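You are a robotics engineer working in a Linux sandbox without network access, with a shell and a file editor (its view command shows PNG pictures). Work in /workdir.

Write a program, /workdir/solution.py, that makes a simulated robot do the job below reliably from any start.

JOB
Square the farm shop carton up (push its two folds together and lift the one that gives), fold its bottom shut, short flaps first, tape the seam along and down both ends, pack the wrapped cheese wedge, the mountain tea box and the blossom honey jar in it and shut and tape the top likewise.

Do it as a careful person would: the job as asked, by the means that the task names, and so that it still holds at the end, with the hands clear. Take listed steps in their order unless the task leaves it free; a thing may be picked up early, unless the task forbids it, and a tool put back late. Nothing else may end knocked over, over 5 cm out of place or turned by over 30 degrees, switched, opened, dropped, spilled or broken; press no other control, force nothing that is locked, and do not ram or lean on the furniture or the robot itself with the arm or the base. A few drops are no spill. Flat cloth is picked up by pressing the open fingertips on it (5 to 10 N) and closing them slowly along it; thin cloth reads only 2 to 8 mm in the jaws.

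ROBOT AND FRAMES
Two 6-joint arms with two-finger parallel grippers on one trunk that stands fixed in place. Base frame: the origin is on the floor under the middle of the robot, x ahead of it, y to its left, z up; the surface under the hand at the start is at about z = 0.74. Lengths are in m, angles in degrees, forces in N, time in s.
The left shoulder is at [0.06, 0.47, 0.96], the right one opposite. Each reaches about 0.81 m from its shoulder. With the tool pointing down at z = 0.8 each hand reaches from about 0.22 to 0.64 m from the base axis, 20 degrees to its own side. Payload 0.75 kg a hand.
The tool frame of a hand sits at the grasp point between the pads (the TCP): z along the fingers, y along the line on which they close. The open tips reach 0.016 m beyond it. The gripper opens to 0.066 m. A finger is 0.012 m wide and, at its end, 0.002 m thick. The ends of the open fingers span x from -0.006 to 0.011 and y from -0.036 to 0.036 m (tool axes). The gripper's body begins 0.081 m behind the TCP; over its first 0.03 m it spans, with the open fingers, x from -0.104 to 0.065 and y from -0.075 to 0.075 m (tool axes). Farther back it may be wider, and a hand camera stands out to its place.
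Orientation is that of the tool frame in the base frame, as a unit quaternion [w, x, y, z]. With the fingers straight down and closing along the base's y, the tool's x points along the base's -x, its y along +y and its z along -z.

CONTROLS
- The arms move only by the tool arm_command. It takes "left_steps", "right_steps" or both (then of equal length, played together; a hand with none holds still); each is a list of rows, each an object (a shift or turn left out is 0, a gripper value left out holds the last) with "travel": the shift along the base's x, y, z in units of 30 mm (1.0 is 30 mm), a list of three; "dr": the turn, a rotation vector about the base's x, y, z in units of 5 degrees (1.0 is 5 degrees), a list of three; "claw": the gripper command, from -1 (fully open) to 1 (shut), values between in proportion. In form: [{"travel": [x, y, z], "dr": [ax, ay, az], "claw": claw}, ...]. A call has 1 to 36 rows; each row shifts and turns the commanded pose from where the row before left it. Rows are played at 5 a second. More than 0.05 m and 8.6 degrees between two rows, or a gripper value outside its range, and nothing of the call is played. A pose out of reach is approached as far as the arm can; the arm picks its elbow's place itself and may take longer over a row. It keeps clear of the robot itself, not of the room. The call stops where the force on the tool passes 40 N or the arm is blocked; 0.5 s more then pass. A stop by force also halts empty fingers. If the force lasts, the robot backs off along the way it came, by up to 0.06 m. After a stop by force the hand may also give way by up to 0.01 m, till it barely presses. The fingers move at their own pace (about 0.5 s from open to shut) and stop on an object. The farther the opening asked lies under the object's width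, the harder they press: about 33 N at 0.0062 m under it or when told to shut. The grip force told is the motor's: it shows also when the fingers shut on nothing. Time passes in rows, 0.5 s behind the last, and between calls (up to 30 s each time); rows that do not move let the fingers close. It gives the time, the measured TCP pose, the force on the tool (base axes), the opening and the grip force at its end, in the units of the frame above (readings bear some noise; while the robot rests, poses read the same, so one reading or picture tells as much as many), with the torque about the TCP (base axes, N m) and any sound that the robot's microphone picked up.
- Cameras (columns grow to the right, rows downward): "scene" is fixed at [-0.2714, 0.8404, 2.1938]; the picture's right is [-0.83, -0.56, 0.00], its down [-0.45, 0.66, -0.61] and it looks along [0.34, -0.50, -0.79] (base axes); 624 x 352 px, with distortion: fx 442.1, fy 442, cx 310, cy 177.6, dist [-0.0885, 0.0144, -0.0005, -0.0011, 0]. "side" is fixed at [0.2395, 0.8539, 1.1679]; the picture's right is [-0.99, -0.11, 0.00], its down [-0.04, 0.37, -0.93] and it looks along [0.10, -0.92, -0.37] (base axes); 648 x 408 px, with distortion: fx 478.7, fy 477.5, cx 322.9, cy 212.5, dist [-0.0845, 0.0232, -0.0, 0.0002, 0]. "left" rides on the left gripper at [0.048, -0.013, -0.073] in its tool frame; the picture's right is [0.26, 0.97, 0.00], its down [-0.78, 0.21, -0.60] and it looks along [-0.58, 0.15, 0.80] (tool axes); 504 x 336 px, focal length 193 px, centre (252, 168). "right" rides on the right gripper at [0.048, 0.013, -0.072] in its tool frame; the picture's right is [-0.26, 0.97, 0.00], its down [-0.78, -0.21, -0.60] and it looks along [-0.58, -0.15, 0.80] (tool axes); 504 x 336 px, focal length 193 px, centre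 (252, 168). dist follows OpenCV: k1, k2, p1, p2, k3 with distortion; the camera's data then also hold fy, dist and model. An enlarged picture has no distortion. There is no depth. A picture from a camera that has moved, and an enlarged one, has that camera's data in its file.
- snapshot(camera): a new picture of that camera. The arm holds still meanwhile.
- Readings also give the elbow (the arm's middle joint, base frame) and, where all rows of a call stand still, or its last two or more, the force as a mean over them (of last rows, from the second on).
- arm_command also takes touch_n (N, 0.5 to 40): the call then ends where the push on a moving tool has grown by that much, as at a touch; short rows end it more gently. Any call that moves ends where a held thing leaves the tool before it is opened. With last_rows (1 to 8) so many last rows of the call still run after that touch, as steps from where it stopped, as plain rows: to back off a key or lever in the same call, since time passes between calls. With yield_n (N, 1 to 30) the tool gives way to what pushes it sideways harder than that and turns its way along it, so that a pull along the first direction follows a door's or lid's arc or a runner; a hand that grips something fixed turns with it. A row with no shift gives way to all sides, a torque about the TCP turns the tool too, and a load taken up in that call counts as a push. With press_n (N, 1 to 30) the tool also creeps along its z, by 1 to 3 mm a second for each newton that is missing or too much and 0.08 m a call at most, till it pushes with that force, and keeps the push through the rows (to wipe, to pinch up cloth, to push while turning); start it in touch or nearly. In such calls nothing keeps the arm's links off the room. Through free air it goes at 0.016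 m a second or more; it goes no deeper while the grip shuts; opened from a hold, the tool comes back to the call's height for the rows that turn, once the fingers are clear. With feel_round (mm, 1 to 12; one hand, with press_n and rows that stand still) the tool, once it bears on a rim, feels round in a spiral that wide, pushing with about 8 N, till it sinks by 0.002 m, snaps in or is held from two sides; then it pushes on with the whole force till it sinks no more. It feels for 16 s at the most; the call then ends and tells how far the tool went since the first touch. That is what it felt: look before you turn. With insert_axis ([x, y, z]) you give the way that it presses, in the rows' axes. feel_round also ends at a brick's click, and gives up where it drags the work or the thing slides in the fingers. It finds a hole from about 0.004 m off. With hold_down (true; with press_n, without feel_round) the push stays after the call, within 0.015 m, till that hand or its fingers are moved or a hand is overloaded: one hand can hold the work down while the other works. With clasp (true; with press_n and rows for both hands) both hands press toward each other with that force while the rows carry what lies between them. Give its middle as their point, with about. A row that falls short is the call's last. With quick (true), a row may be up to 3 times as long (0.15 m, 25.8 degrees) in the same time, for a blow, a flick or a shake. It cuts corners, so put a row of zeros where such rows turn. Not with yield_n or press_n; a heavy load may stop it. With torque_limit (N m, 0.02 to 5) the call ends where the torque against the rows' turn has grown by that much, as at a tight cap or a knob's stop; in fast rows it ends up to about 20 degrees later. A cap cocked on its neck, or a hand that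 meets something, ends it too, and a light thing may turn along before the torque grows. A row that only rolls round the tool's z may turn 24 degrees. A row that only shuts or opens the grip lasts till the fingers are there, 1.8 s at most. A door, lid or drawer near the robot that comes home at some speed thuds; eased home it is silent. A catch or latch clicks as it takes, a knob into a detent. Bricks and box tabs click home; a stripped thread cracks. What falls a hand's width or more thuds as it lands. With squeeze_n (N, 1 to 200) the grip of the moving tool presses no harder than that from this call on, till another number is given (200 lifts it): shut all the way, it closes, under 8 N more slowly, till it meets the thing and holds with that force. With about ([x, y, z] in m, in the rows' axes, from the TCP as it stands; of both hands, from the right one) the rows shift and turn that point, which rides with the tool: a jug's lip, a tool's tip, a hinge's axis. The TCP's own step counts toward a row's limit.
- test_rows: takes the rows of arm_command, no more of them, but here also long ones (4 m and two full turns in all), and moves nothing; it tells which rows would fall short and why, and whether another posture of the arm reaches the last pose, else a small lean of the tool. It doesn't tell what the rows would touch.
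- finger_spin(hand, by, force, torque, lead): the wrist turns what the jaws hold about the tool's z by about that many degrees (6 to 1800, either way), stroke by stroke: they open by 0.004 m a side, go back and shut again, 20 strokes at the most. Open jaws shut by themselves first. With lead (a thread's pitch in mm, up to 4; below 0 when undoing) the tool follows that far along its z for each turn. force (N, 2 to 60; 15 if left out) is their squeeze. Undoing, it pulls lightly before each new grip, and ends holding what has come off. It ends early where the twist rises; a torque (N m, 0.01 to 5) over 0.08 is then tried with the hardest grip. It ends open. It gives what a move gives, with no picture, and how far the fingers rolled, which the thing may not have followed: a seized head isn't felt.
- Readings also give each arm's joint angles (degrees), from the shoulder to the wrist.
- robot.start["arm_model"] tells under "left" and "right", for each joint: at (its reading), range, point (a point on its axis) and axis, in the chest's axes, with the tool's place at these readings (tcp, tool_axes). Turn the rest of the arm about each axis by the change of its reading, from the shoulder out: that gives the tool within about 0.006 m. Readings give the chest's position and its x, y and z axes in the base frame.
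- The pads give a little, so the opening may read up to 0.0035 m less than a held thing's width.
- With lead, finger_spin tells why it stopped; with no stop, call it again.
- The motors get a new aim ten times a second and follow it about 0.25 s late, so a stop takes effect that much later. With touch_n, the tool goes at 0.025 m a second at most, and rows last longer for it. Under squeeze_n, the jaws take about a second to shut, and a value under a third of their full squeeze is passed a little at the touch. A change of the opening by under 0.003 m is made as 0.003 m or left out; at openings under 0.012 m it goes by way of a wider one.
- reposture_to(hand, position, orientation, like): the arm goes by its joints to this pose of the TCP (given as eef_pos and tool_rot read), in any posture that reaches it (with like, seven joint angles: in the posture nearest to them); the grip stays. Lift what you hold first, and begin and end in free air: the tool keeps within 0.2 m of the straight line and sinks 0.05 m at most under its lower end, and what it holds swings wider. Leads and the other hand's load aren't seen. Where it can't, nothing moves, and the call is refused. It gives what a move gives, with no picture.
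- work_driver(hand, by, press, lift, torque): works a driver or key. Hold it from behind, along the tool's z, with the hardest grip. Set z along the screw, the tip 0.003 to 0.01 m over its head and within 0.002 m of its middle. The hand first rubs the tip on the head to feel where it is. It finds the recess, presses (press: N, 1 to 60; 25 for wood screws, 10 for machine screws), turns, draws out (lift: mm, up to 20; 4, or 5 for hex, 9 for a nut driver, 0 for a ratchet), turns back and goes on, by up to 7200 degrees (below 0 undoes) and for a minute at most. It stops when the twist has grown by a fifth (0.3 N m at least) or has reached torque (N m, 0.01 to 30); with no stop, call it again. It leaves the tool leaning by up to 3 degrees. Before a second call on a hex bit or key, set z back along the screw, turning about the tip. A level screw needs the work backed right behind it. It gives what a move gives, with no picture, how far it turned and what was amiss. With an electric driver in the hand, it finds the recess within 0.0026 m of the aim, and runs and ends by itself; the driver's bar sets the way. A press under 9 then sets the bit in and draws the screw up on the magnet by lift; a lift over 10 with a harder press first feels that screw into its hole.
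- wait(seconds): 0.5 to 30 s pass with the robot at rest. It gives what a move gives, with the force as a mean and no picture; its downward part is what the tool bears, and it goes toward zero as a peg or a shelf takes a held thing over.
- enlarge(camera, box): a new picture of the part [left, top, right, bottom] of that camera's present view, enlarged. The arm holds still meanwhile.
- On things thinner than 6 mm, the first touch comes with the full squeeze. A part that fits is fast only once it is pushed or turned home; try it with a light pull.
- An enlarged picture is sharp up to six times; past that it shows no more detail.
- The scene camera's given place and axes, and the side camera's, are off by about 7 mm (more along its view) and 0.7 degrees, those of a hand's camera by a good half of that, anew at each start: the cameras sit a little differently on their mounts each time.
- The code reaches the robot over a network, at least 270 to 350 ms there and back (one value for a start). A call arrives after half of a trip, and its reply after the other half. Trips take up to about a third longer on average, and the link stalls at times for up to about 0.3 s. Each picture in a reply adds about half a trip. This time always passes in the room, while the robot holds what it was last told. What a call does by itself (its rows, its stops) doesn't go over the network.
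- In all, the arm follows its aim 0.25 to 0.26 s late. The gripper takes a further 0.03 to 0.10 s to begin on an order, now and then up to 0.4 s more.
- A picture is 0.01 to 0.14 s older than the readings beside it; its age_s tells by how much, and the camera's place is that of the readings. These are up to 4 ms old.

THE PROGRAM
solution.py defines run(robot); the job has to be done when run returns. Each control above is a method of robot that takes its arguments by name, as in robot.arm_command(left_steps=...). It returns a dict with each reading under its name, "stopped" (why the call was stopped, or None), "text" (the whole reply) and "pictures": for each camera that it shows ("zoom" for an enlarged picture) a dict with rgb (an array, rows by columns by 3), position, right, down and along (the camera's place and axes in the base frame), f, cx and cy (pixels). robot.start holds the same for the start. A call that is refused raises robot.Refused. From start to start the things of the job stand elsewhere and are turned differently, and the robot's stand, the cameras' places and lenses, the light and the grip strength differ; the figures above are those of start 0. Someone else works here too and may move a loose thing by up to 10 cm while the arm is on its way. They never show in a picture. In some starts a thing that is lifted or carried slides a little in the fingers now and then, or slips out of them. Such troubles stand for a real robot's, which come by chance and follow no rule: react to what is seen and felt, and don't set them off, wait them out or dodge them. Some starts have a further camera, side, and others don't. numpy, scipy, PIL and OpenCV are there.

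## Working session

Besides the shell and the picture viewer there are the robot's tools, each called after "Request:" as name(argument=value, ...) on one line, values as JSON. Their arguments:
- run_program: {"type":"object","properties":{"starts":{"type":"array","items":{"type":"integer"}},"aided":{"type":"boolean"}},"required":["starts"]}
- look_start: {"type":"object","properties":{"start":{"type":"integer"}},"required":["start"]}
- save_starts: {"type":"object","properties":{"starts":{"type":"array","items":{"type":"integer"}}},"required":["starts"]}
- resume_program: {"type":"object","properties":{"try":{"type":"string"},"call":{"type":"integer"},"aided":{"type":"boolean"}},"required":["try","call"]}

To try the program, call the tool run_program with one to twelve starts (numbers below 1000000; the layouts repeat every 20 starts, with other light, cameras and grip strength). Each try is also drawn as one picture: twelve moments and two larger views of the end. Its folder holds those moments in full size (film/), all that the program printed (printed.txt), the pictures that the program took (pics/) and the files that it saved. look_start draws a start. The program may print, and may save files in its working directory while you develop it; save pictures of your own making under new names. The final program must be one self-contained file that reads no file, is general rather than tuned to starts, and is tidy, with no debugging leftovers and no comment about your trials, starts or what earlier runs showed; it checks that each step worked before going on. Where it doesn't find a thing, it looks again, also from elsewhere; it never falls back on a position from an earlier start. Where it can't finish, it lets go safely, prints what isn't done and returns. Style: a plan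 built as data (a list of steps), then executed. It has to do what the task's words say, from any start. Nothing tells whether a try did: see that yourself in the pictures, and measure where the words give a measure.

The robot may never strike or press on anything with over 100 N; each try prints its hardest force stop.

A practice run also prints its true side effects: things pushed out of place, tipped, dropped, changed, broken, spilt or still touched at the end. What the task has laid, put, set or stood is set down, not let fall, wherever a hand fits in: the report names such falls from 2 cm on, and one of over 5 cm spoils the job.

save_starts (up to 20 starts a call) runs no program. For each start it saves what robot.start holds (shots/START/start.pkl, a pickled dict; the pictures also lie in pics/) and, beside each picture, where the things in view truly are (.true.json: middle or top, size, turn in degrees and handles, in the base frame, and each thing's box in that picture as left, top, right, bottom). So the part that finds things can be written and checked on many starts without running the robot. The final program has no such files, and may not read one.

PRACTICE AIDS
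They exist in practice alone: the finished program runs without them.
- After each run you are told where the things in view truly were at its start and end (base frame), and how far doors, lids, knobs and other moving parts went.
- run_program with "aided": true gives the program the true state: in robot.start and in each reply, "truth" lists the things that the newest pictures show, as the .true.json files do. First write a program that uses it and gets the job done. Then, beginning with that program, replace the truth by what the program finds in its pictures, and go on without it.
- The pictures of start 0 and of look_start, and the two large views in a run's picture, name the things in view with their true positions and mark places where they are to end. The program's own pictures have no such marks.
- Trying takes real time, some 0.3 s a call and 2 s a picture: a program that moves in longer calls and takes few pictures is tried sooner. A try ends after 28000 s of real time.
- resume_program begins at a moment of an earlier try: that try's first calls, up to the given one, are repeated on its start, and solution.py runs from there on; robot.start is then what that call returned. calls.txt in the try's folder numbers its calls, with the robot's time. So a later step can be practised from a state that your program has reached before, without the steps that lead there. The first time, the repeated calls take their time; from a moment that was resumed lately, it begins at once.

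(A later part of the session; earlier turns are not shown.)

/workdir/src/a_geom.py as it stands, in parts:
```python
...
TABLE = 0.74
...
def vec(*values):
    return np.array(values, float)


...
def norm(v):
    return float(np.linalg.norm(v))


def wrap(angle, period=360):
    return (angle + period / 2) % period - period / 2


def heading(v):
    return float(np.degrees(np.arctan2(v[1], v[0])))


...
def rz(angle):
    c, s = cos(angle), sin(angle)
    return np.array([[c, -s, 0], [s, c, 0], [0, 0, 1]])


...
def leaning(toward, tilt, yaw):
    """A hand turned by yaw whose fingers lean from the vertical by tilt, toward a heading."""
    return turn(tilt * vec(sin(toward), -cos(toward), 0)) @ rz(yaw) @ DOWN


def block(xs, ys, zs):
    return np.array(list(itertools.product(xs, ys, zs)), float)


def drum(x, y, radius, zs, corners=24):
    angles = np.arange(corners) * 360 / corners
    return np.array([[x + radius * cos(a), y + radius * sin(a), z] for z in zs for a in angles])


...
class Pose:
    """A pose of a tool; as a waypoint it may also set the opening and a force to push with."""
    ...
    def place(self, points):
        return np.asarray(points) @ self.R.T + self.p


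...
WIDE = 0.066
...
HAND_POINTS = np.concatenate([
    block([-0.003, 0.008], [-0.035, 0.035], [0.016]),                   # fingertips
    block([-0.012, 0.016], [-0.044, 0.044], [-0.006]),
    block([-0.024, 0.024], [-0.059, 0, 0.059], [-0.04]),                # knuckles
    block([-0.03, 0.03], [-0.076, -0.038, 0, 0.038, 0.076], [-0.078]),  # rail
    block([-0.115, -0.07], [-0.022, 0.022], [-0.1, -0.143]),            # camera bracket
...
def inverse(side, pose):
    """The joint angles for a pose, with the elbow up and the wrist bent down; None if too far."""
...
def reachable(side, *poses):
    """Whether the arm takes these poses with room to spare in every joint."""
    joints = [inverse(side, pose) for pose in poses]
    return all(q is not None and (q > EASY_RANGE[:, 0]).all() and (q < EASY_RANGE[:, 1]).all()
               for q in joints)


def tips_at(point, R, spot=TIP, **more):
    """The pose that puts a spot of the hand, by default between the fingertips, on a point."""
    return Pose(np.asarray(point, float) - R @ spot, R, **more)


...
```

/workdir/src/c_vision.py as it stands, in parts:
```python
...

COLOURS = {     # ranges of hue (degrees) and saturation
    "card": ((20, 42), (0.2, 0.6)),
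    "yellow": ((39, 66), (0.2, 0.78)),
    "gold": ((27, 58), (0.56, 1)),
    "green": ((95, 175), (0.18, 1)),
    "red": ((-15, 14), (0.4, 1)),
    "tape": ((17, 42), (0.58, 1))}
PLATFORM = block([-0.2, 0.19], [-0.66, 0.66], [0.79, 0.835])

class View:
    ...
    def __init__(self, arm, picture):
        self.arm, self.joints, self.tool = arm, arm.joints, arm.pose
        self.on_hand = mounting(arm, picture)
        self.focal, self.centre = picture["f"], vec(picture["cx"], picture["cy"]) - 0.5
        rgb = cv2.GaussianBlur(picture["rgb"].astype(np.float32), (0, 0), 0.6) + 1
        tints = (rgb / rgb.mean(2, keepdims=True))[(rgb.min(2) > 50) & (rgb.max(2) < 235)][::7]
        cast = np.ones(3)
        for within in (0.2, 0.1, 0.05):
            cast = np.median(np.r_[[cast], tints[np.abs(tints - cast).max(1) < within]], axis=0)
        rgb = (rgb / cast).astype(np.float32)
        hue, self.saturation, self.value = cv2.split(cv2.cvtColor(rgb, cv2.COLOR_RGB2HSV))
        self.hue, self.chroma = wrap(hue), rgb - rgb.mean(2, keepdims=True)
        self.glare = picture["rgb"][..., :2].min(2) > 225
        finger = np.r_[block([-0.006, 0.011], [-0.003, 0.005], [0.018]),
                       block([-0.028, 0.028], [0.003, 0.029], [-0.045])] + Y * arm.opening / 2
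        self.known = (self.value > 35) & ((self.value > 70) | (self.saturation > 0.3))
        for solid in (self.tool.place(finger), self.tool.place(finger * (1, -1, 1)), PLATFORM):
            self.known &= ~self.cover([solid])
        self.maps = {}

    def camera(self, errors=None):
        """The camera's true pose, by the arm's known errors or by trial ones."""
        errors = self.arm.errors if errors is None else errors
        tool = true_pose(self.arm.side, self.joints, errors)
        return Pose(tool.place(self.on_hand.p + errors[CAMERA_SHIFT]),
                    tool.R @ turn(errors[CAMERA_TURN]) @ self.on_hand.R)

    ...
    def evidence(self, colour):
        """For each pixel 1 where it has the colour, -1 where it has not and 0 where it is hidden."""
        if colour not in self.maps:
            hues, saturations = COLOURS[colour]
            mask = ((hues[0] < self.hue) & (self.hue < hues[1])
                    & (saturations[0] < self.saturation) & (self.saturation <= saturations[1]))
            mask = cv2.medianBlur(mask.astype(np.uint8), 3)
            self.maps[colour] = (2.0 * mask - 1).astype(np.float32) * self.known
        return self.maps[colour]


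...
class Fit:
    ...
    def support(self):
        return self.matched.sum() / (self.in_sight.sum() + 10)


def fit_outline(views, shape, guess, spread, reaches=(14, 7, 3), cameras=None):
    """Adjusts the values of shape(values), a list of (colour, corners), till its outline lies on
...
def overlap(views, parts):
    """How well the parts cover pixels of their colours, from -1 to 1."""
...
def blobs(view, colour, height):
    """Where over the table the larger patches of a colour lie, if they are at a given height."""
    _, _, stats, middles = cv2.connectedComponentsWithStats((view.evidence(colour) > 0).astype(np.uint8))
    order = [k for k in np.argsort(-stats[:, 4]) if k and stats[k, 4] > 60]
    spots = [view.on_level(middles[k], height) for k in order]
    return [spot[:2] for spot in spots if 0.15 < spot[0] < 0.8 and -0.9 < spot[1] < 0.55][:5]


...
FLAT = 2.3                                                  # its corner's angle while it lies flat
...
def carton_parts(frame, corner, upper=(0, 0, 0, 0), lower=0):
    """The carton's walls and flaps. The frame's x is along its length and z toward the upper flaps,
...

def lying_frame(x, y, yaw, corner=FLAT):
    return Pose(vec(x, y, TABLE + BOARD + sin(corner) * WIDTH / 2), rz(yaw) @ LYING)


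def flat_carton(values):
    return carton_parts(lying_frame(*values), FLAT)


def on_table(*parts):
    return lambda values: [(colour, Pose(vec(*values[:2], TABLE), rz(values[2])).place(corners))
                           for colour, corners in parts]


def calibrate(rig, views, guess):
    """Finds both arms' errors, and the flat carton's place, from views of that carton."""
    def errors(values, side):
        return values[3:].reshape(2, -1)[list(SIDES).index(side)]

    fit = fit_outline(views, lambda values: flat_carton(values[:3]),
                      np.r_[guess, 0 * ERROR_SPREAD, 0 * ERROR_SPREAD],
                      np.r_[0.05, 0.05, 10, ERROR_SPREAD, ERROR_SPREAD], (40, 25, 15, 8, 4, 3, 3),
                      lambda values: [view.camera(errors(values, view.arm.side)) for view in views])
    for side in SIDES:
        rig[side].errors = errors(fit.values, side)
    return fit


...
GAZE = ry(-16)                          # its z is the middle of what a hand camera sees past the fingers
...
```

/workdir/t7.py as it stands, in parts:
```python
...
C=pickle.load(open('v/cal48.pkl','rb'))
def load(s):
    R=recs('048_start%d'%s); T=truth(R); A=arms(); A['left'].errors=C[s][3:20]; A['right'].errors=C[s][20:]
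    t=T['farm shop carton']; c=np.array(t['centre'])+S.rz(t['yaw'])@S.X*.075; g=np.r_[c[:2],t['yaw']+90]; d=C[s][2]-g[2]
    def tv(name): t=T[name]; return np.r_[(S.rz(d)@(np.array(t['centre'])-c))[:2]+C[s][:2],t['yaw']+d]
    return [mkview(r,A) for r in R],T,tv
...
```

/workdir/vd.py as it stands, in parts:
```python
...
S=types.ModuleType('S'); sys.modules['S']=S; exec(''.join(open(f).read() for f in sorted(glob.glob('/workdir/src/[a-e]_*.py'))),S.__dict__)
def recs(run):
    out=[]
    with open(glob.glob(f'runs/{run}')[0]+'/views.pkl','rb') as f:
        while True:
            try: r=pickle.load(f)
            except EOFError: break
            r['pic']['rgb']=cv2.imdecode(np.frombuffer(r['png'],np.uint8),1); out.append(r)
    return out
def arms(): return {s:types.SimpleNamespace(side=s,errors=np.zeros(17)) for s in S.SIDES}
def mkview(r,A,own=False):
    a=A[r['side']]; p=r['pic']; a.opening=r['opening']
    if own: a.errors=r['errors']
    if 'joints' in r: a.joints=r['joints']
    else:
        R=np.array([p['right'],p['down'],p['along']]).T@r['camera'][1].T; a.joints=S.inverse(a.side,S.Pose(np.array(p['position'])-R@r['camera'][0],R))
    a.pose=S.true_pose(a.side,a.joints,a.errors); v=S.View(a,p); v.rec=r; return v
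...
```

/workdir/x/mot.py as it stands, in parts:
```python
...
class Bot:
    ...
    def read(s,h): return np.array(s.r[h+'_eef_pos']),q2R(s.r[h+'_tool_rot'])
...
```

View /workdir/v/a.png

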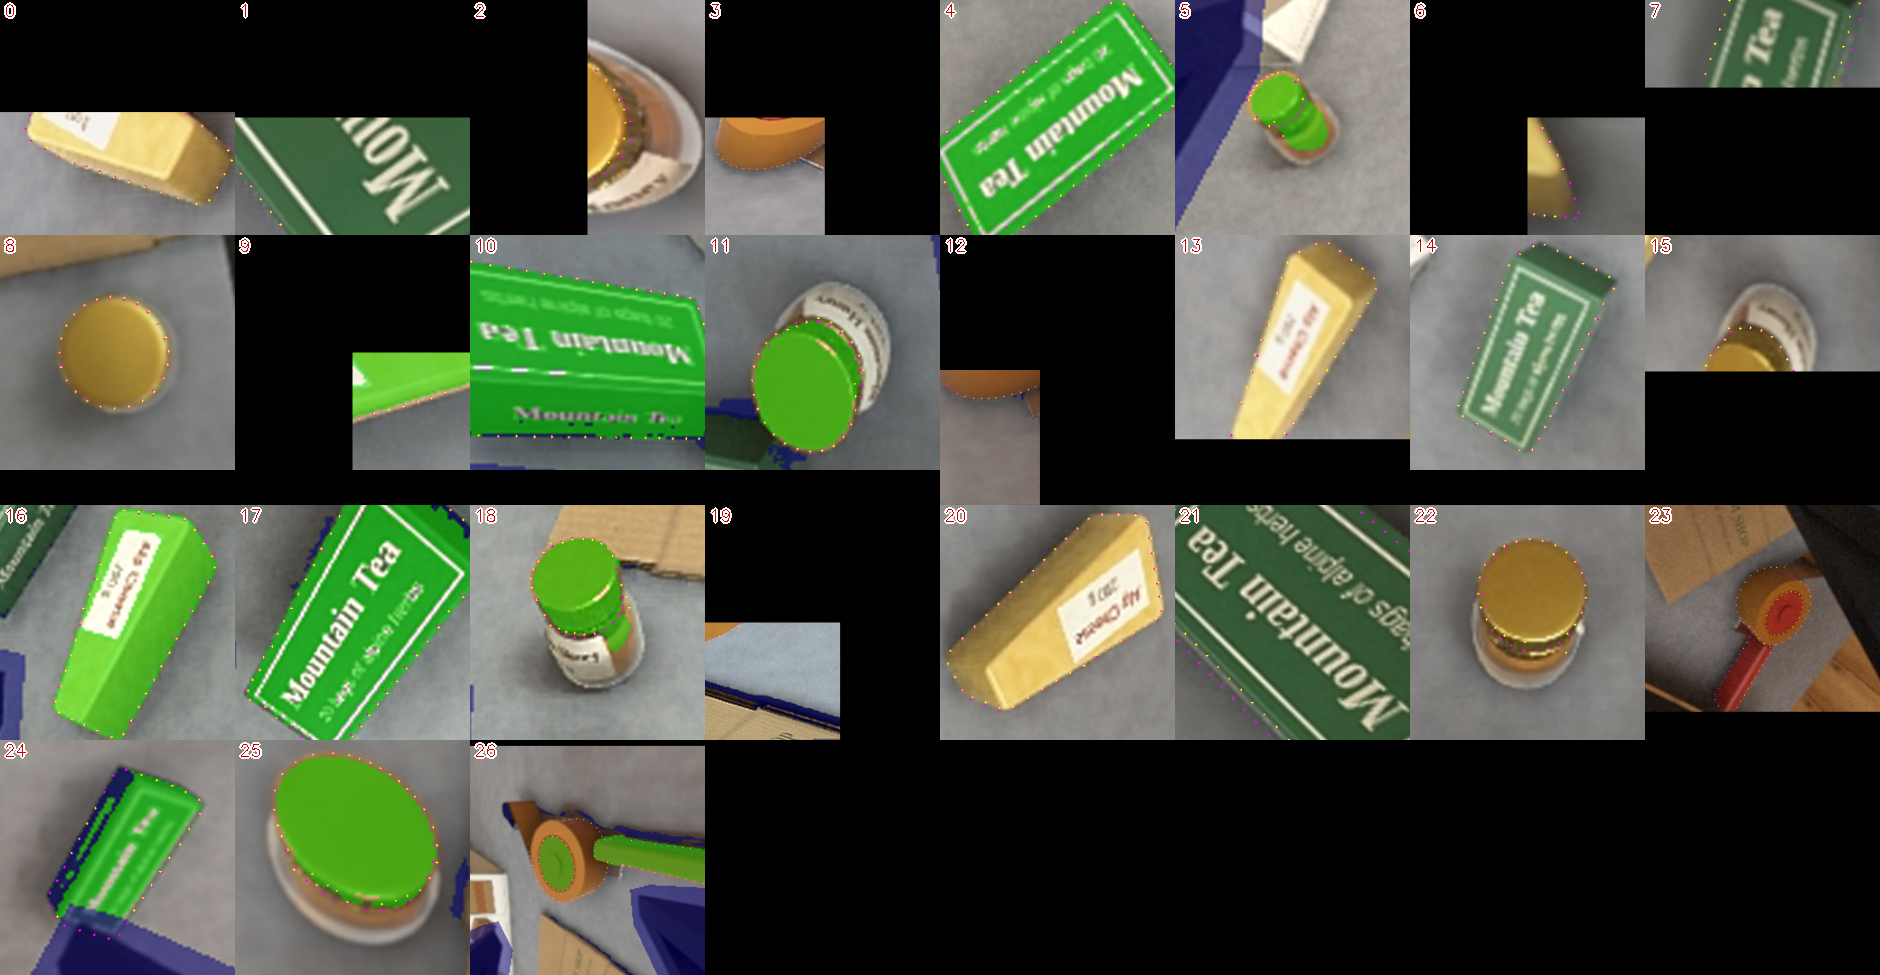

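```bash
cd /workdir; python3 - <<'E'
s=open('src/c_vision.py').read()
a=s.index('COLOURS = {'); b=s.index('PLATFORM =')
s=s[:a]+'''COLOURS = {     # ranges of hue (degrees) and saturation
    "card": ((24, 39), (0.23, 0.58)),
    "yellow": ((38.5, 70), (0.2, 0.64)),
    "gold": ((33.5, 58), (0.55, 1)),
    "green": ((85, 175), (0.13, 1)),
    "red": ((-15, 14), (0.42, 1)),
    "tape": ((17, 37), (0.57, 1))}
'''+s[b:]
s=s.replace('''        self.glare = picture["rgb"][..., :2].min(2) > 225
''','')
s=s.replace("self.known = (self.value > 35) & ((self.value > 70) | (self.saturation > 0.3))","self.known = self.value > 35")
s=s.replace('''            mask = cv2.medianBlur(mask.astype(np.uint8), 3)
            self.maps[colour] = (2.0 * mask - 1).astype(np.float32) * self.known
''','''            mask = cv2.medianBlur(mask.astype(np.uint8), 3) > 0
            self.maps[colour] = np.where(mask, 1, -1 * (self.value > 65)).astype(np.float32) * self.known
''')
a=s.index('def on_table('); b=s.index('def calibrate(')
s=s[:a]+'''def lying_carton(values):
    return carton_parts(lying_frame(*values), values[3])


def table_frame(place):
    return Pose(vec(place[0], place[1], TABLE), rz(place[2]))


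@dataclass(eq=False)
class Thing:
    """A rigid thing on the table; its place is its x, y and yaw."""
    name: str
    parts: list                 # (colour, corners) in its own frame; it is spotted by the first
    turns: range                # the yaws from which it is fitted
    room: np.ndarray            # half its length, half its width, and its height
    grip: np.ndarray = None     # where the TCP holds it, in its own frame
    grip_turns: range = None    # the hand's yaws about it
    grip_width: float = None

    def shape(self, place):
        return self.posed(table_frame(place))

    def posed(self, frame):
        return [(colour, frame.place(corners)) for colour, corners in self.parts]

    def footprint(self, place):
        return table_frame(place).place(block(np.linspace(-1, 1, 7), (-1, 0, 1), [0]) * self.room)

    def touches(self, place, points, margin):
        frame = table_frame(place)
        return bool((np.abs((points - frame.p) @ frame.R) < self.room + margin).all(1).any())


CHEESE = Thing("cheese wedge", [("yellow", np.r_[block([-0.0595], [-0.0265, 0.0265], [0, 0.038]),
                                                 block([0.0595], [-0.012, 0.012], [0, 0.038])])],
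               range(0, 360, 20), vec(0.06, 0.026, 0.04), vec(-0.008, 0, 0.03), range(0, 360, 180), 0.04)
TEA = Thing("tea box", [("green", block([-0.0545, 0.0545], [-0.0255, 0.0255], [0, 0.039]))],
            range(0, 180, 20), vec(0.055, 0.026, 0.04), vec(0, 0, 0.03), range(0, 360, 180), 0.051)
JAR = Thing("honey jar", [("gold", drum(0, 0, 0.021, [0.043, 0.062]))],
            range(1), vec(0.026, 0.026, 0.062), vec(0, 0, 0.05), range(0, 360, 30), 0.043)
GUN = Thing("tape gun", [("tape", drum(0, 0, 0.0538, [0.004, 0.054])), ("red", drum(0, 0, 0.0364, [0.053, 0.054])),
                         ("red", block([-0.19, -0.064], [-0.038, -0.0158], [0.012, 0.046]))],
            range(0, 360, 15), vec(0.19, 0.075, 0.06), vec(-0.0817, -0.027, 0.019), range(180, 181), 0.023)
FLAT_CARTON = Thing("flat carton", [(colour, corners - Z * TABLE) for colour, corners in lying_carton((0, 0, 0, FLAT))],
                    range(-60, 61, 15), vec(0.127, 0.187, 0.012))
GOODS = (CHEESE, TEA, JAR)
ROLLER = vec(0.1053, -0.0618, 0.029)    # the middle of the gun's roller, in the gun's frame
ROLLER_RADIUS = 0.012


def search(views, thing, least=0.55):
    """The place of a thing as the views show it, or None if its outline has too little support."""
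    colour, corners = thing.parts[0]
    shifts = block(*[(-0.05, 0, 0.05) if thing is FLAT_CARTON else [0]] * 2, [0])
    starts = [np.r_[spot, yaw] + shift for view in views for spot in blobs(view, colour, TABLE + corners[:, 2].mean())
              for shift in shifts for yaw in thing.turns]
    scored = sorted(((overlap(views, thing.shape(start)), k) for k, start in enumerate(starts)), reverse=True)
    fits = [fit_outline(views, thing.shape, starts[k], (0.05, 0.05, 30), (20, 10, 5, 3))
            for score, k in scored[:5] if score > 0]
    fits = [fit for fit in fits if fit.support > least and overlap(views, thing.shape(fit.values)) > 0.2]
    return max(fits, key=lambda fit: fit.support).values if fits else None


'''+s[b:]
a=s.index('def flat_carton('); b=s.index('def lying_carton(')
s=s[:a]+s[b:]
s=s.replace("lambda values: flat_carton(values[:3])","FLAT_CARTON.shape").replace("def lying_frame(x, y, yaw, corner=FLAT)","def lying_frame(x, y, yaw, corner)")
s+='''

def looking_at(arm, target, distance, toward, tilt, yaw):
    """The pose in which a hand's camera sees a target along a line that leans toward a heading."""
    sight = leaning(toward, tilt, yaw)
    return tips_at(target - sight[:, 2] * distance, sight @ GAZE.T, arm.camera.p, opening=WIDE)


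def viewpoints(arm, target, distances, floor):
    """All poses on a coarse grid from which a hand's camera has a clear view of a target."""
    poses = []
    for way in itertools.product(distances, range(0, 360, 30), (8, 25, 42), range(0, 360, 30)):
        pose = looking_at(arm, target, *way)
        points = pose.place(HAND_POINTS)
        if (points[:, 2].min() > floor and points[:, 0].max() < 0.56 and pose.place(arm.camera.p)[0] > 0.2
                and reachable(arm.side, pose)):
            poses.append(pose)
    return poses


def most_varied(arm, poses, count):
    """So many of the poses, starting with the nearest, that their joint angles differ most."""
    joints = np.array([inverse(arm.side, pose) for pose in poses])
    gaps = np.linalg.norm((joints[:, None] - joints) * (1.5, 1.5, 1.5, 1, 1, 0.5), axis=2)
    chosen = [int(np.abs(joints - arm.joints).max(1).argmin())]
    while len(chosen) < count:
        chosen.append(int(gaps[chosen].min(0).argmax()))
    tour = [chosen.pop(0)]
    while chosen:
        tour.append(chosen.pop(gaps[tour[-1], chosen].argmin()))
    return [poses[k] for k in tour]
'''
open('src/c_vision.py','w').write(s)
E
cat > t8.py <<'E'
from t7 import *
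NM={'wrapped cheese wedge':S.CHEESE,'mountain tea box':S.TEA,'blossom honey jar':S.JAR,'red tape gun':S.GUN}
def job(s):
    V,T,tv=load(s); out=[]
    for name,th in NM.items():
        if name not in T: continue
        g=tv(name)
        if th is S.GUN: g[:2]+=(S.rz(g[2])@[.0367,.0098,0])[:2]
        t0=time.time(); E=[]; miss=0
        for v in V:
            p=S.search([v],th); ov=S.overlap([v],th.shape(g))
            if p is None: miss+=ov>.6
            else: e=p-g; E.append([np.hypot(*e[:2])*1000,abs(S.wrap(e[2],180 if th is S.TEA else 360))*(th is not S.JAR)])
        E=np.array(E).reshape(-1,2); out.append('%s n%d miss%d med%s bad%d(%s) %.1fs'%(th.name[:4],len(E),miss,np.median(E,0).round(1) if len(E) else '',((E[:,0]>12)|(E[:,1]>10)).sum(),E.max(0,initial=0).round(),(time.time()-t0)/len(V)))
    A=arms(); v=[mkview(r,A) for r in recs('048_start%d'%s) if r['tag']=='survey'][0]; t0=time.time(); p=S.search([v],S.FLAT_CARTON,0.25)
    out.append('carton %s %.1fs'%(None if p is None else ((p-C[s][:3])*[1000,1000,1]).round(),time.time()-t0))
    return out
if __name__=='__main__':
    for s,o in enumerate(mp.Pool(2).map(job,range(12))): print(s,' | '.join(o))
E
OMP_NUM_THREADS=1 python3 t8.py
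```

```text
0 chee n3 miss1 med[1.7 0.1] bad0([2. 0.]) 0.0s | tea  n11 miss3 med[2.  0.8] bad0([8. 2.]) 0.0s | hone n7 miss0 med[3.6 0. ] bad0([9. 0.]) 0.0s | tape n14 miss3 med[0.7 2. ] bad5([ 22. 131.]) 0.1s | carton [ 7. -4.  0.] 0.6s
1 chee n7 miss2 med[3.8 0.8] bad0([6. 2.]) 0.0s | tea  n20 miss4 med[2.5 0.4] bad0([5. 6.]) 0.0s | hone n5 miss0 med[6. 0.] bad0([8. 0.]) 0.0s | tape n17 miss1 med[2.2 1.4] bad2([  5. 110.]) 0.1s | carton [ 2. 30. -5.] 0.6s
2 chee n4 miss0 med[1.9 0.2] bad0([3. 1.]) 0.0s | tea  n20 miss3 med[2.5 0.5] bad0([6. 3.]) 0.0s | hone n13 miss4 med[4.1 0. ] bad0([5. 0.]) 0.0s | tape n11 miss0 med[1.8 1.7] bad4([  4. 160.]) 0.1s | carton [ 16. -37.   3.] 0.5s
3 chee n14 miss1 med[1.6 0.2] bad0([4. 1.]) 0.0s | tea  n7 miss1 med[0.8 0.4] bad0([5. 1.]) 0.0s | hone n9 miss0 med[2.9 0. ] bad0([5. 0.]) 0.0s | tape n15 miss0 med[3.3 1.7] bad4([ 11. 155.]) 0.1s | carton [  7. -15.  -3.] 0.6s
4 chee n9 miss0 med[2.  0.5] bad0([4. 1.]) 0.0s | tea  n11 miss4 med[1.9 0.5] bad0([4. 4.]) 0.0s | hone n2 miss1 med[4.4 0. ] bad0([6. 0.]) 0.0s | tape n8 miss3 med[3.6 2.1] bad1([  6. 109.]) 0.1s | carton [ -4. -16.   1.] 0.6s
5 chee n10 miss0 med[2.7 0.2] bad0([4. 1.]) 0.0s | tea  n15 miss0 med[3.6 0.4] bad0([8. 4.]) 0.0s | hone n11 miss2 med[3.5 0. ] bad0([6. 0.]) 0.0s | tape n11 miss1 med[3.8 3.1] bad5([  5. 114.]) 0.1s | carton [ -4. -13.   5.] 0.6s
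6 chee n4 miss1 med[2.1 0.5] bad0([4. 1.]) 0.0s | tea  n19 miss3 med[1.9 0.5] bad0([5. 2.]) 0.0s | hone n5 miss2 med[2.7 0. ] bad0([7. 0.]) 0.0s | tape n17 miss0 med[1.1 2.4] bad4([ 12. 134.]) 0.1s | carton [-6. -5. -4.] 0.6s
7 chee n9 miss0 med[1.5 0.6] bad0([4. 2.]) 0.0s | tea  n13 miss0 med[2.2 0.9] bad0([10.  4.]) 0.0s | hone n10 miss1 med[3.8 0. ] bad0([7. 0.]) 0.0s | tape n13 miss0 med[1.9 1.3] bad1([ 5. 55.]) 0.1s | carton None 0.6s
8 chee n15 miss1 med[1.3 0.3] bad1([  3. 166.]) 0.0s | tea  n17 miss0 med[1.8 0.7] bad0([5. 3.]) 0.0s | hone n8 miss2 med[2.4 0. ] bad0([5. 0.]) 0.0s | tape n13 miss2 med[1.9 2.4] bad4([ 4. 71.]) 0.1s | carton [-22.  18.   0.] 0.6s
9 chee n8 miss0 med[1.  0.6] bad0([2. 4.]) 0.0s | tea  n21 miss4 med[1.2 0.5] bad0([3. 7.]) 0.0s | hone n8 miss0 med[3.7 0. ] bad0([7. 0.]) 0.0s | tape n15 miss0 med[1.4 1.8] bad3([ 3. 54.]) 0.1s | carton [-10.  14.   4.] 0.6s
10 chee n3 miss0 med[2.4 0.3] bad0([3. 1.]) 0.0s | tea  n15 miss2 med[2.5 1.2] bad1([ 6. 11.]) 0.0s | hone n13 miss1 med[4.3 0. ] bad0([9. 0.]) 0.0s | tape n17 miss0 med[2.  1.5] bad4([ 11. 166.]) 0.1s | carton [-58. -99. -88.] 0.6s
11 chee n9 miss0 med[1.8 1. ] bad0([3. 3.]) 0.0s | tea  n11 miss2 med[4.4 0.4] bad0([6. 2.]) 0.0s | hone n8 miss1 med[5.7 0. ] bad1([12.  0.]) 0.0s | tape n14 miss0 med[4.8 1.9] bad2([ 10. 133.]) 0.1s | carton [-1. 17. -3.] 0.6s
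```

```bash
cd /workdir; ls; wc -l src/*.py x/*.py; cat build.py; cat src/a_geom.py
```

```text
build.py
cal1.py
cal2.py
clr.py
dev.py
dry.py
dry2.py
grid.py
kp.py
lst.py
lst2.py
mk.py
mos.py
pics
plot.py
reach.py
runs
shots
solution.py
src
start0
t1.py
t2.py
t3.py
t4.py
t5.py
t6.py
t7.py
t8.py
v
vd.py
x
  178 src/a_geom.py
  211 src/b_arms.py
  338 src/c_vision.py
   34 src/z_dev.py
   37 x/e1.py
   17 x/e10.py
   19 x/e11.py
   19 x/e12.py
   11 x/e13.py
   19 x/e14.py
   13 x/e15.py
   24 x/e16.py
   29 x/e17.py
    6 x/e18.py
   11 x/e19.py
   29 x/e2.py
    9 x/e20.py
    9 x/e21.py
   23 x/e22.py
   21 x/e23.py
    9 x/e24.py
    8 x/e25.py
   12 x/e26.py
   12 x/e27.py
   11 x/e28.py
   14 x/e29.py
   12 x/e3.py
   29 x/e30.py
   28 x/e31.py
   13 x/e32.py
   17 x/e33.py
   16 x/e34.py
   14 x/e35.py
   15 x/e4.py
   30 x/e5.py
   19 x/e6.py
   17 x/e7.py
   10 x/e8.py
   26 x/e9.py
   38 x/kin.py
   98 x/lib.py
   98 x/mot.py
   31 x/s1.py
 1634 total
"""python3 build.py [final] [extra files...] [@RUN:STEP]"""
import sys,glob,pickle
args=sys.argv[1:]
src=''.join(open(f).read() for f in sorted(glob.glob('src/[a-e]_*.py'))).rstrip()+'\n'
if 'final' not in args:
    for a in args:
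        if a[0]=='@':
            r,k=a[1:].split(':'); d=glob.glob(f'runs/{r}*')[0]; h=pickle.load(open(d+'/state.pkl','rb')); k=int(k)
            src+='RESUME=%r\n'%((k,)+h[k],); print('resume',d.split('/')[1],'call',h[k][0])
        elif '=' in a: src+=a+'\n'
    src+=open('src/z_dev.py').read()
    for a in args:
        if a.endswith('.py'): src+='\n'+open(a).read()
open('solution.py','w').write(src)
"""Squares, tapes, packs and closes the farm shop carton with a two-armed robot.

The robot calibrates its arms on the flat carton, finds every thing by fitting a model's outline
to the pictures of its hand cameras, and works through PLAN, checking each step as it goes.
Lengths are in metres, angles in degrees, forces in newtons.
"""
import itertools
from dataclasses import dataclass, field, replace

import cv2
import numpy as np
from scipy.ndimage import map_coordinates
from scipy.optimize import least_squares
from scipy.spatial.transform import Rotation


class Failed(Exception):
    """A step could not be done, or its check showed that it had not worked."""


# ---------------------------------------------------------------------------------------------
# Geometry
# ---------------------------------------------------------------------------------------------

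X, Y, Z = np.eye(3)
DOWN = np.diag([-1.0, 1.0, -1.0])       # fingers straight down, closing along y
TABLE = 0.74
SIDES = {"left": 1, "right": -1}


def vec(*values):
    return np.array(values, float)


def sin(angle):
    return np.sin(np.radians(angle))


def cos(angle):
    return np.cos(np.radians(angle))


def norm(v):
    return float(np.linalg.norm(v))


def wrap(angle, period=360):
    return (angle + period / 2) % period - period / 2


def heading(v):
    return float(np.degrees(np.arctan2(v[1], v[0])))


def rx(angle):
    c, s = cos(angle), sin(angle)
    return np.array([[1, 0, 0], [0, c, -s], [0, s, c]])


def ry(angle):
    c, s = cos(angle), sin(angle)
    return np.array([[c, 0, s], [0, 1, 0], [-s, 0, c]])


def rz(angle):
    c, s = cos(angle), sin(angle)
    return np.array([[c, -s, 0], [s, c, 0], [0, 0, 1]])


def turn(rotation_vector):
    return cv2.Rodrigues(np.radians(np.asarray(rotation_vector, float)))[0]


def turn_of(matrix):
    return np.degrees(Rotation.from_matrix(matrix).as_rotvec())


def leaning(toward, tilt, yaw):
    """A hand turned by yaw whose fingers lean from the vertical by tilt, toward a heading."""
    return turn(tilt * vec(sin(toward), -cos(toward), 0)) @ rz(yaw) @ DOWN


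def block(xs, ys, zs):
    return np.array(list(itertools.product(xs, ys, zs)), float)


def drum(x, y, radius, zs, corners=24):
    angles = np.arange(corners) * 360 / corners
    return np.array([[x + radius * cos(a), y + radius * sin(a), z] for z in zs for a in angles])


@dataclass(frozen=True)
class Pose:
    """A pose of a tool; as a waypoint it may also set the opening and a force to push with."""
    p: np.ndarray
    R: np.ndarray
    opening: float = None
    push: np.ndarray = field(default_factory=lambda: np.zeros(3))

    def __add__(self, shift):
        return replace(self, p=self.p + shift)

    def but(self, **changes):
        return replace(self, **changes)

    def place(self, points):
        return np.asarray(points) @ self.R.T + self.p


# ---------------------------------------------------------------------------------------------
# The arms' kinematics and the shape of a hand
# ---------------------------------------------------------------------------------------------

SHOULDER = {"left": vec(0.06, 0.47, 0.96), "right": vec(0.06, -0.47, 0.96)}
JOINT_SIGN = {"left": vec(-1, 1, 1, -1, 1, -1), "right": np.ones(6)}
UPPER_ARM, FOREARM, HAND = vec(0.0596, 0, 0.3), 0.3, 0.1997
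EASY_RANGE = vec((-120, 120), (-60, 66), (28, 165), (-160, 160), (13, 112), (-168, 168))
WIDE = 0.066
TIP = vec(0.0025, 0, 0.016)             # midway between the two fingertips
HAND_POINTS = np.concatenate([
    block([-0.003, 0.008], [-0.035, 0.035], [0.016]),                   # fingertips
    block([-0.012, 0.016], [-0.044, 0.044], [-0.006]),
    block([-0.024, 0.024], [-0.059, 0, 0.059], [-0.04]),                # knuckles
    block([-0.03, 0.03], [-0.076, -0.038, 0, 0.038, 0.076], [-0.078]),  # rail
    block([-0.115, -0.07], [-0.022, 0.022], [-0.1, -0.143]),            # camera bracket
    block([-0.035, 0.035], [-0.035, 0.035], [-0.14, -0.2])])            # wrist


def chain(side, q):
    """The tool's pose, and a point on each joint's axis with that axis, for joint angles q."""
    base = rz(q[0])
    upper = base @ ry(q[1])
    fore = upper @ ry(q[2] - 90)
    rolled = fore @ rx(q[3])
    hand = rolled @ ry(q[4])
    shoulder = SHOULDER[side]
    elbow = shoulder + upper @ UPPER_ARM
    wrist = elbow + fore[:, 0] * FOREARM
    pose = Pose(wrist + hand[:, 0] * HAND, hand @ rx(q[5]) @ ry(90))
    points = np.array([shoulder, shoulder, elbow, wrist, wrist, wrist])
    return pose, points, np.array([Z, base[:, 1], base[:, 1], fore[:, 0], rolled[:, 1], hand[:, 0]])


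def forward(side, q):
    return chain(side, q)[0]


def inverse(side, pose):
    """The joint angles for a pose, with the elbow up and the wrist bent down; None if too far."""
    w = pose.p - pose.R[:, 2] * HAND - SHOULDER[side]
    out, upper = np.hypot(w[0], w[1]), norm(UPPER_ARM)
    spread = (upper ** 2 + w @ w - FOREARM ** 2) / (2 * upper * norm(w))
    if spread > 1:
        return None
    slant = np.degrees(np.arctan2(out, w[2]) - np.arccos(spread))
    q1, q2 = heading(w), slant - heading(UPPER_ARM[[2, 0]])
    pitch = heading([out - upper * sin(slant), upper * cos(slant) - w[2]])
    m = (rz(q1) @ ry(pitch)).T @ pose.R @ ry(-90)
    q5 = np.degrees(np.arccos(np.clip(m[0, 0], -1, 1)))
    return vec(q1, q2, pitch + 90 - q2, heading([-m[2, 0], m[1, 0]]), q5, heading([m[0, 2], m[0, 1]]))


def reachable(side, *poses):
    """Whether the arm takes these poses with room to spare in every joint."""
    joints = [inverse(side, pose) for pose in poses]
    return all(q is not None and (q > EASY_RANGE[:, 0]).all() and (q < EASY_RANGE[:, 1]).all()
               for q in joints)


def tips_at(point, R, spot=TIP, **more):
    """The pose that puts a spot of the hand, by default between the fingertips, on a point."""
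    return Pose(np.asarray(point, float) - R @ spot, R, **more)


def lowest(pose):
    return pose.place(HAND_POINTS)[:, 2].min()
```

```bash
cd /workdir; cat src/b_arms.py
```

```text
# ---------------------------------------------------------------------------------------------
# Moving the arms
# ---------------------------------------------------------------------------------------------

JOINT_PLAY = vec(0.16, 0.56, 0.48, 0.19, 0.24, 0.18)    # degrees by which a joint trails its order
JOINT_SAG = vec(0, 0.09, 0.07, 0.5, 0.4, 1.0)           # degrees per N m of the arm's own weight
JOINT_GIVE = vec(0.45, 0.2, 0.2, 0.6, 0.55, 0.8)        # degrees per N m of a load or a push
ROWS_PER_CALL = 36

# An arm's errors: its joints' offsets, its base's tilt and shift, its camera's turn and shift.
OFFSETS, BASE_TILT, BASE_SHIFT = slice(0, 6), slice(6, 8), slice(8, 11)
CAMERA_TURN, CAMERA_SHIFT = slice(11, 14), slice(14, 17)
ERROR_SPREAD = np.r_[2, 0.5, 0.5, 3, 3, 3, [0.25] * 2, [0.003] * 3, [0.35] * 3, [0.003] * 3]


def true_pose(side, joints, errors):
    tool, tilt = forward(side, joints + errors[OFFSETS]), turn([*errors[BASE_TILT], 0])
    return Pose(SHOULDER[side] + errors[BASE_SHIFT] + tilt @ (tool.p - SHOULDER[side]), tilt @ tool.R)


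def true_joints(side, pose, errors):
    back = turn([*errors[BASE_TILT], 0]).T
    return inverse(side, Pose(SHOULDER[side] + back @ (pose.p - SHOULDER[side] - errors[BASE_SHIFT]),
                              back @ pose.R))


def joint_torques(side, q, forces):
    """The torque on each joint from (point, force, number of joints that carry it) entries."""
    _, points, axes = chain(side, q)
    torques = np.zeros(6)
    for point, force, carried_by in forces:
        torques[:carried_by] += (axes * np.cross(point - points, force)).sum(1)[:carried_by]
    return torques


def own_weight(side, q):
    pose, (shoulder, _, elbow, wrist, _, _), _ = chain(side, q)
    masses = [(0.3 * shoulder + 0.7 * elbow, 0.8, 2), (0.65 * elbow + 0.35 * wrist, 0.32, 3),
              (0.2 * elbow + 0.8 * wrist, 0.41, 4), (pose.place([0, 0, -0.16]), 0.12, 5),
              (pose.place([-0.02, 0, -0.09]), 0.6, 6)]
    return joint_torques(side, q, [(at, -9.81 * mass * Z, n) for at, mass, n in masses])


class Arm:
    """One arm: turns true poses into orders, allowing for its joints' offsets, play and give."""

    def __init__(self, side, start):
        self.side = side
        self.errors = np.zeros_like(ERROR_SPREAD)
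        self.load = (0.0, TIP)          # mass in the hand, and where it acts
        self.contact = TIP              # where pushes act
        self.take_reading(start)
        self.restart()
        self.order = forward(side, self.joints - JOINT_SAG * own_weight(side, self.joints))
        self.camera = mounting(self, start["pictures"][side])

    def take_reading(self, reply):
        side = self.side
        w, x, y, z = reply[side + "_tool_rot"]
        self.read = Pose(vec(*reply[side + "_eef_pos"]), Rotation.from_quat([x, y, z, w]).as_matrix())
        self.joints = np.delete(vec(*reply[side + "_joint angles"]), 2) * JOINT_SIGN[side]
        self.opening = reply[side + "_grip_width"]

    def restart(self):
        """After a stop the robot takes the pose that it has reached as its order."""
        self.order, self.aim = self.read, self.pose
        self.drag, self.trim = np.zeros(6), np.zeros(6)

    @property
    def pose(self):
        return true_pose(self.side, self.joints, self.errors)

    @property
    def lag(self):
        """How far the tool is from where it was sent."""
        return self.pose.p - self.aim.p

    def correct(self, share):
        error = np.r_[self.lag, turn_of(self.pose.R @ self.aim.R.T)]
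        if norm(error[:3]) < 0.04:
            self.trim -= share * error

    def row_to(self, target):
        """The row that takes the tool to a nearby true pose."""
        side = self.side
        before, q = true_joints(side, self.aim, self.errors), true_joints(side, target, self.errors)
        if q is None:
            raise Failed(f"a pose is out of the {side} arm's reach")
        if before is not None:
            self.drag = np.clip(self.drag + wrap(q - before) / 0.3, -1, 1)
        mass, middle = self.load
        effort = joint_torques(side, q, [(target.place(self.contact), target.push, 6),
                                         (target.place(middle), 9.81 * mass * Z, 6)])
        wanted = forward(side, q - self.errors[OFFSETS] + JOINT_PLAY * self.drag
                         - JOINT_SAG * own_weight(side, q) + JOINT_GIVE * effort)
        shift = wanted.p + self.trim[:3] - self.order.p
        spin = turn_of(turn(self.trim[3:]) @ wanted.R @ self.order.R.T)
        shift *= min(1, 0.049 / (norm(shift) + 1e-9))
        spin *= min(1, 8.5 / (norm(spin) + 1e-9))
        self.order, self.aim = Pose(self.order.p + shift, turn(spin) @ self.order.R), target
        row = {"travel": (shift / 0.03).tolist(), "dr": (spin / 5).tolist()}
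        if target.opening is not None:
            row["claw"] = claw(target.opening)
        return row


def mounting(arm, picture):
    """The pose of a hand's camera in its tool frame."""
    tool = forward(arm.side, arm.joints)
    axes = Rotation.from_matrix(np.array([picture[key] for key in ("right", "down", "along")]).T)
    return Pose(tool.R.T @ (picture["position"] - tool.p), tool.R.T @ axes.as_matrix())


def claw(opening):
    return float(np.clip(1 - 2 * opening / WIDE, -1, 1))


def between(a, b, share):
    return Pose(a.p + (b.p - a.p) * share, turn(turn_of(b.R @ a.R.T) * share) @ a.R, b.opening,
                a.push + (b.push - a.push) * share)


class Rig:
    """Both arms and the robot's controls."""

    def __init__(self, robot):
        self.robot = robot
        self.arms = {side: Arm(side, robot.start) for side in SIDES}
        self.heard = ""

    def __getitem__(self, side):
        return self.arms[side]

    def send(self, control, **arguments):
        """Calls a control; returns whether it ran to its end."""
        try:
            reply = getattr(self.robot, control)(**arguments)
        except self.robot.Refused as refusal:
            raise Failed(f"the robot refused a call: {refusal}")
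        for arm in self.arms.values():
            arm.take_reading(reply)
        remarks = reply["text"].rpartition("chest axes")[2]
        self.heard += remarks.partition("heard")[2]
        return not reply["stopped"] and "short" not in remarks

    def move(self, *ways, step=0.03, swing=7, rest=0, free=0.5, must=True):
        """Moves in straight lines through waypoints, each a dict of poses by side.

        step and swing limit each row, and rest adds rows that stand still. free is the share of
        the remaining error that later moves make up for: 0 where a hand touches something.
        Returns whether the move ran to its end; with must, a stop is a failure.
        """
        last = {side: self[side].aim for way in ways for side in way}
        rows = []
        for way in ways:
            count = max(1, *(int(np.ceil(max(norm(pose.p - last[side].p) / step,
                                             norm(turn_of(pose.R @ last[side].R.T)) / swing) - 1e-6))
                             for side, pose in way.items()))
            rows += [{side: between(last[side], way.get(side, last[side]), k / count) for side in last}
                     for k in range(1, count + 1)]
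            last.update(way)
        if any(true_joints(side, pose, self[side].errors) is None for row in rows for side, pose in row.items()):
            raise Failed("a move leads out of the arms' reach")
        rows += [last] * rest
        for first in range(0, len(rows), ROWS_PER_CALL):
            steps = {side + "_steps": [self[side].row_to(row[side])
                                       for row in rows[first:first + ROWS_PER_CALL]] for side in last}
            if not self.send("arm_command", **steps):
                for side in last:
                    self[side].restart()
                if must:
                    raise Failed("an arm was stopped on its way")
                return False
        for side in last:
            self[side].correct(free)
        return True

    def travel(self, targets, above=0.0, free=0.5):
        """Swings by the joints to far poses, with the hands no lower than at either end of the way.

        Each hand first rises to the height `above`, and comes down from there at the end.
        """
        starts = {side: self[side].aim for side in targets}
        high = [{side: pose + Z * max(0, above - lowest(pose)) for side, pose in end.items()}
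                for end in (starts, targets)]
        ends = {side: [inverse(side, end[side]) for end in high] for side in targets}
        if any(q is None for pair in ends.values() for q in pair):
            raise Failed("a pose is out of the arms' reach")
        count = int(max(np.abs(b - a).max() for a, b in ends.values()) / 5) + 1
        ways = [{side: pose.but(opening=None, push=np.zeros(3)) for side, pose in high[0].items()}]
        for k in range(1, count + 1):
            ways.append({})
            for side, (a, b) in ends.items():
                pose = forward(side, a + (b - a) * k / count)
                floor = min(lowest(end[side]) for end in high)
                ways[-1][side] = pose.but(opening=targets[side].opening) + Z * max(0, floor - lowest(pose))
        self.move(*ways, targets, step=0.04, swing=8, rest=2, free=free)

    def grip(self, side, opening, squeeze=200):
        """Sets the opening, waits for the fingers and returns the opening that they reached."""
        rows = [{"claw": claw(opening)}] + [{}] * (2 if opening else 6)
        self.send("arm_command", **{side + "_steps": rows}, squeeze_n=squeeze)
        return self[side].opening

    def wait(self, seconds):
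        self.send("wait", seconds=seconds)

    def look(self, side):
        return View(self[side], self.robot.snapshot(camera=side)["pictures"][side])
```

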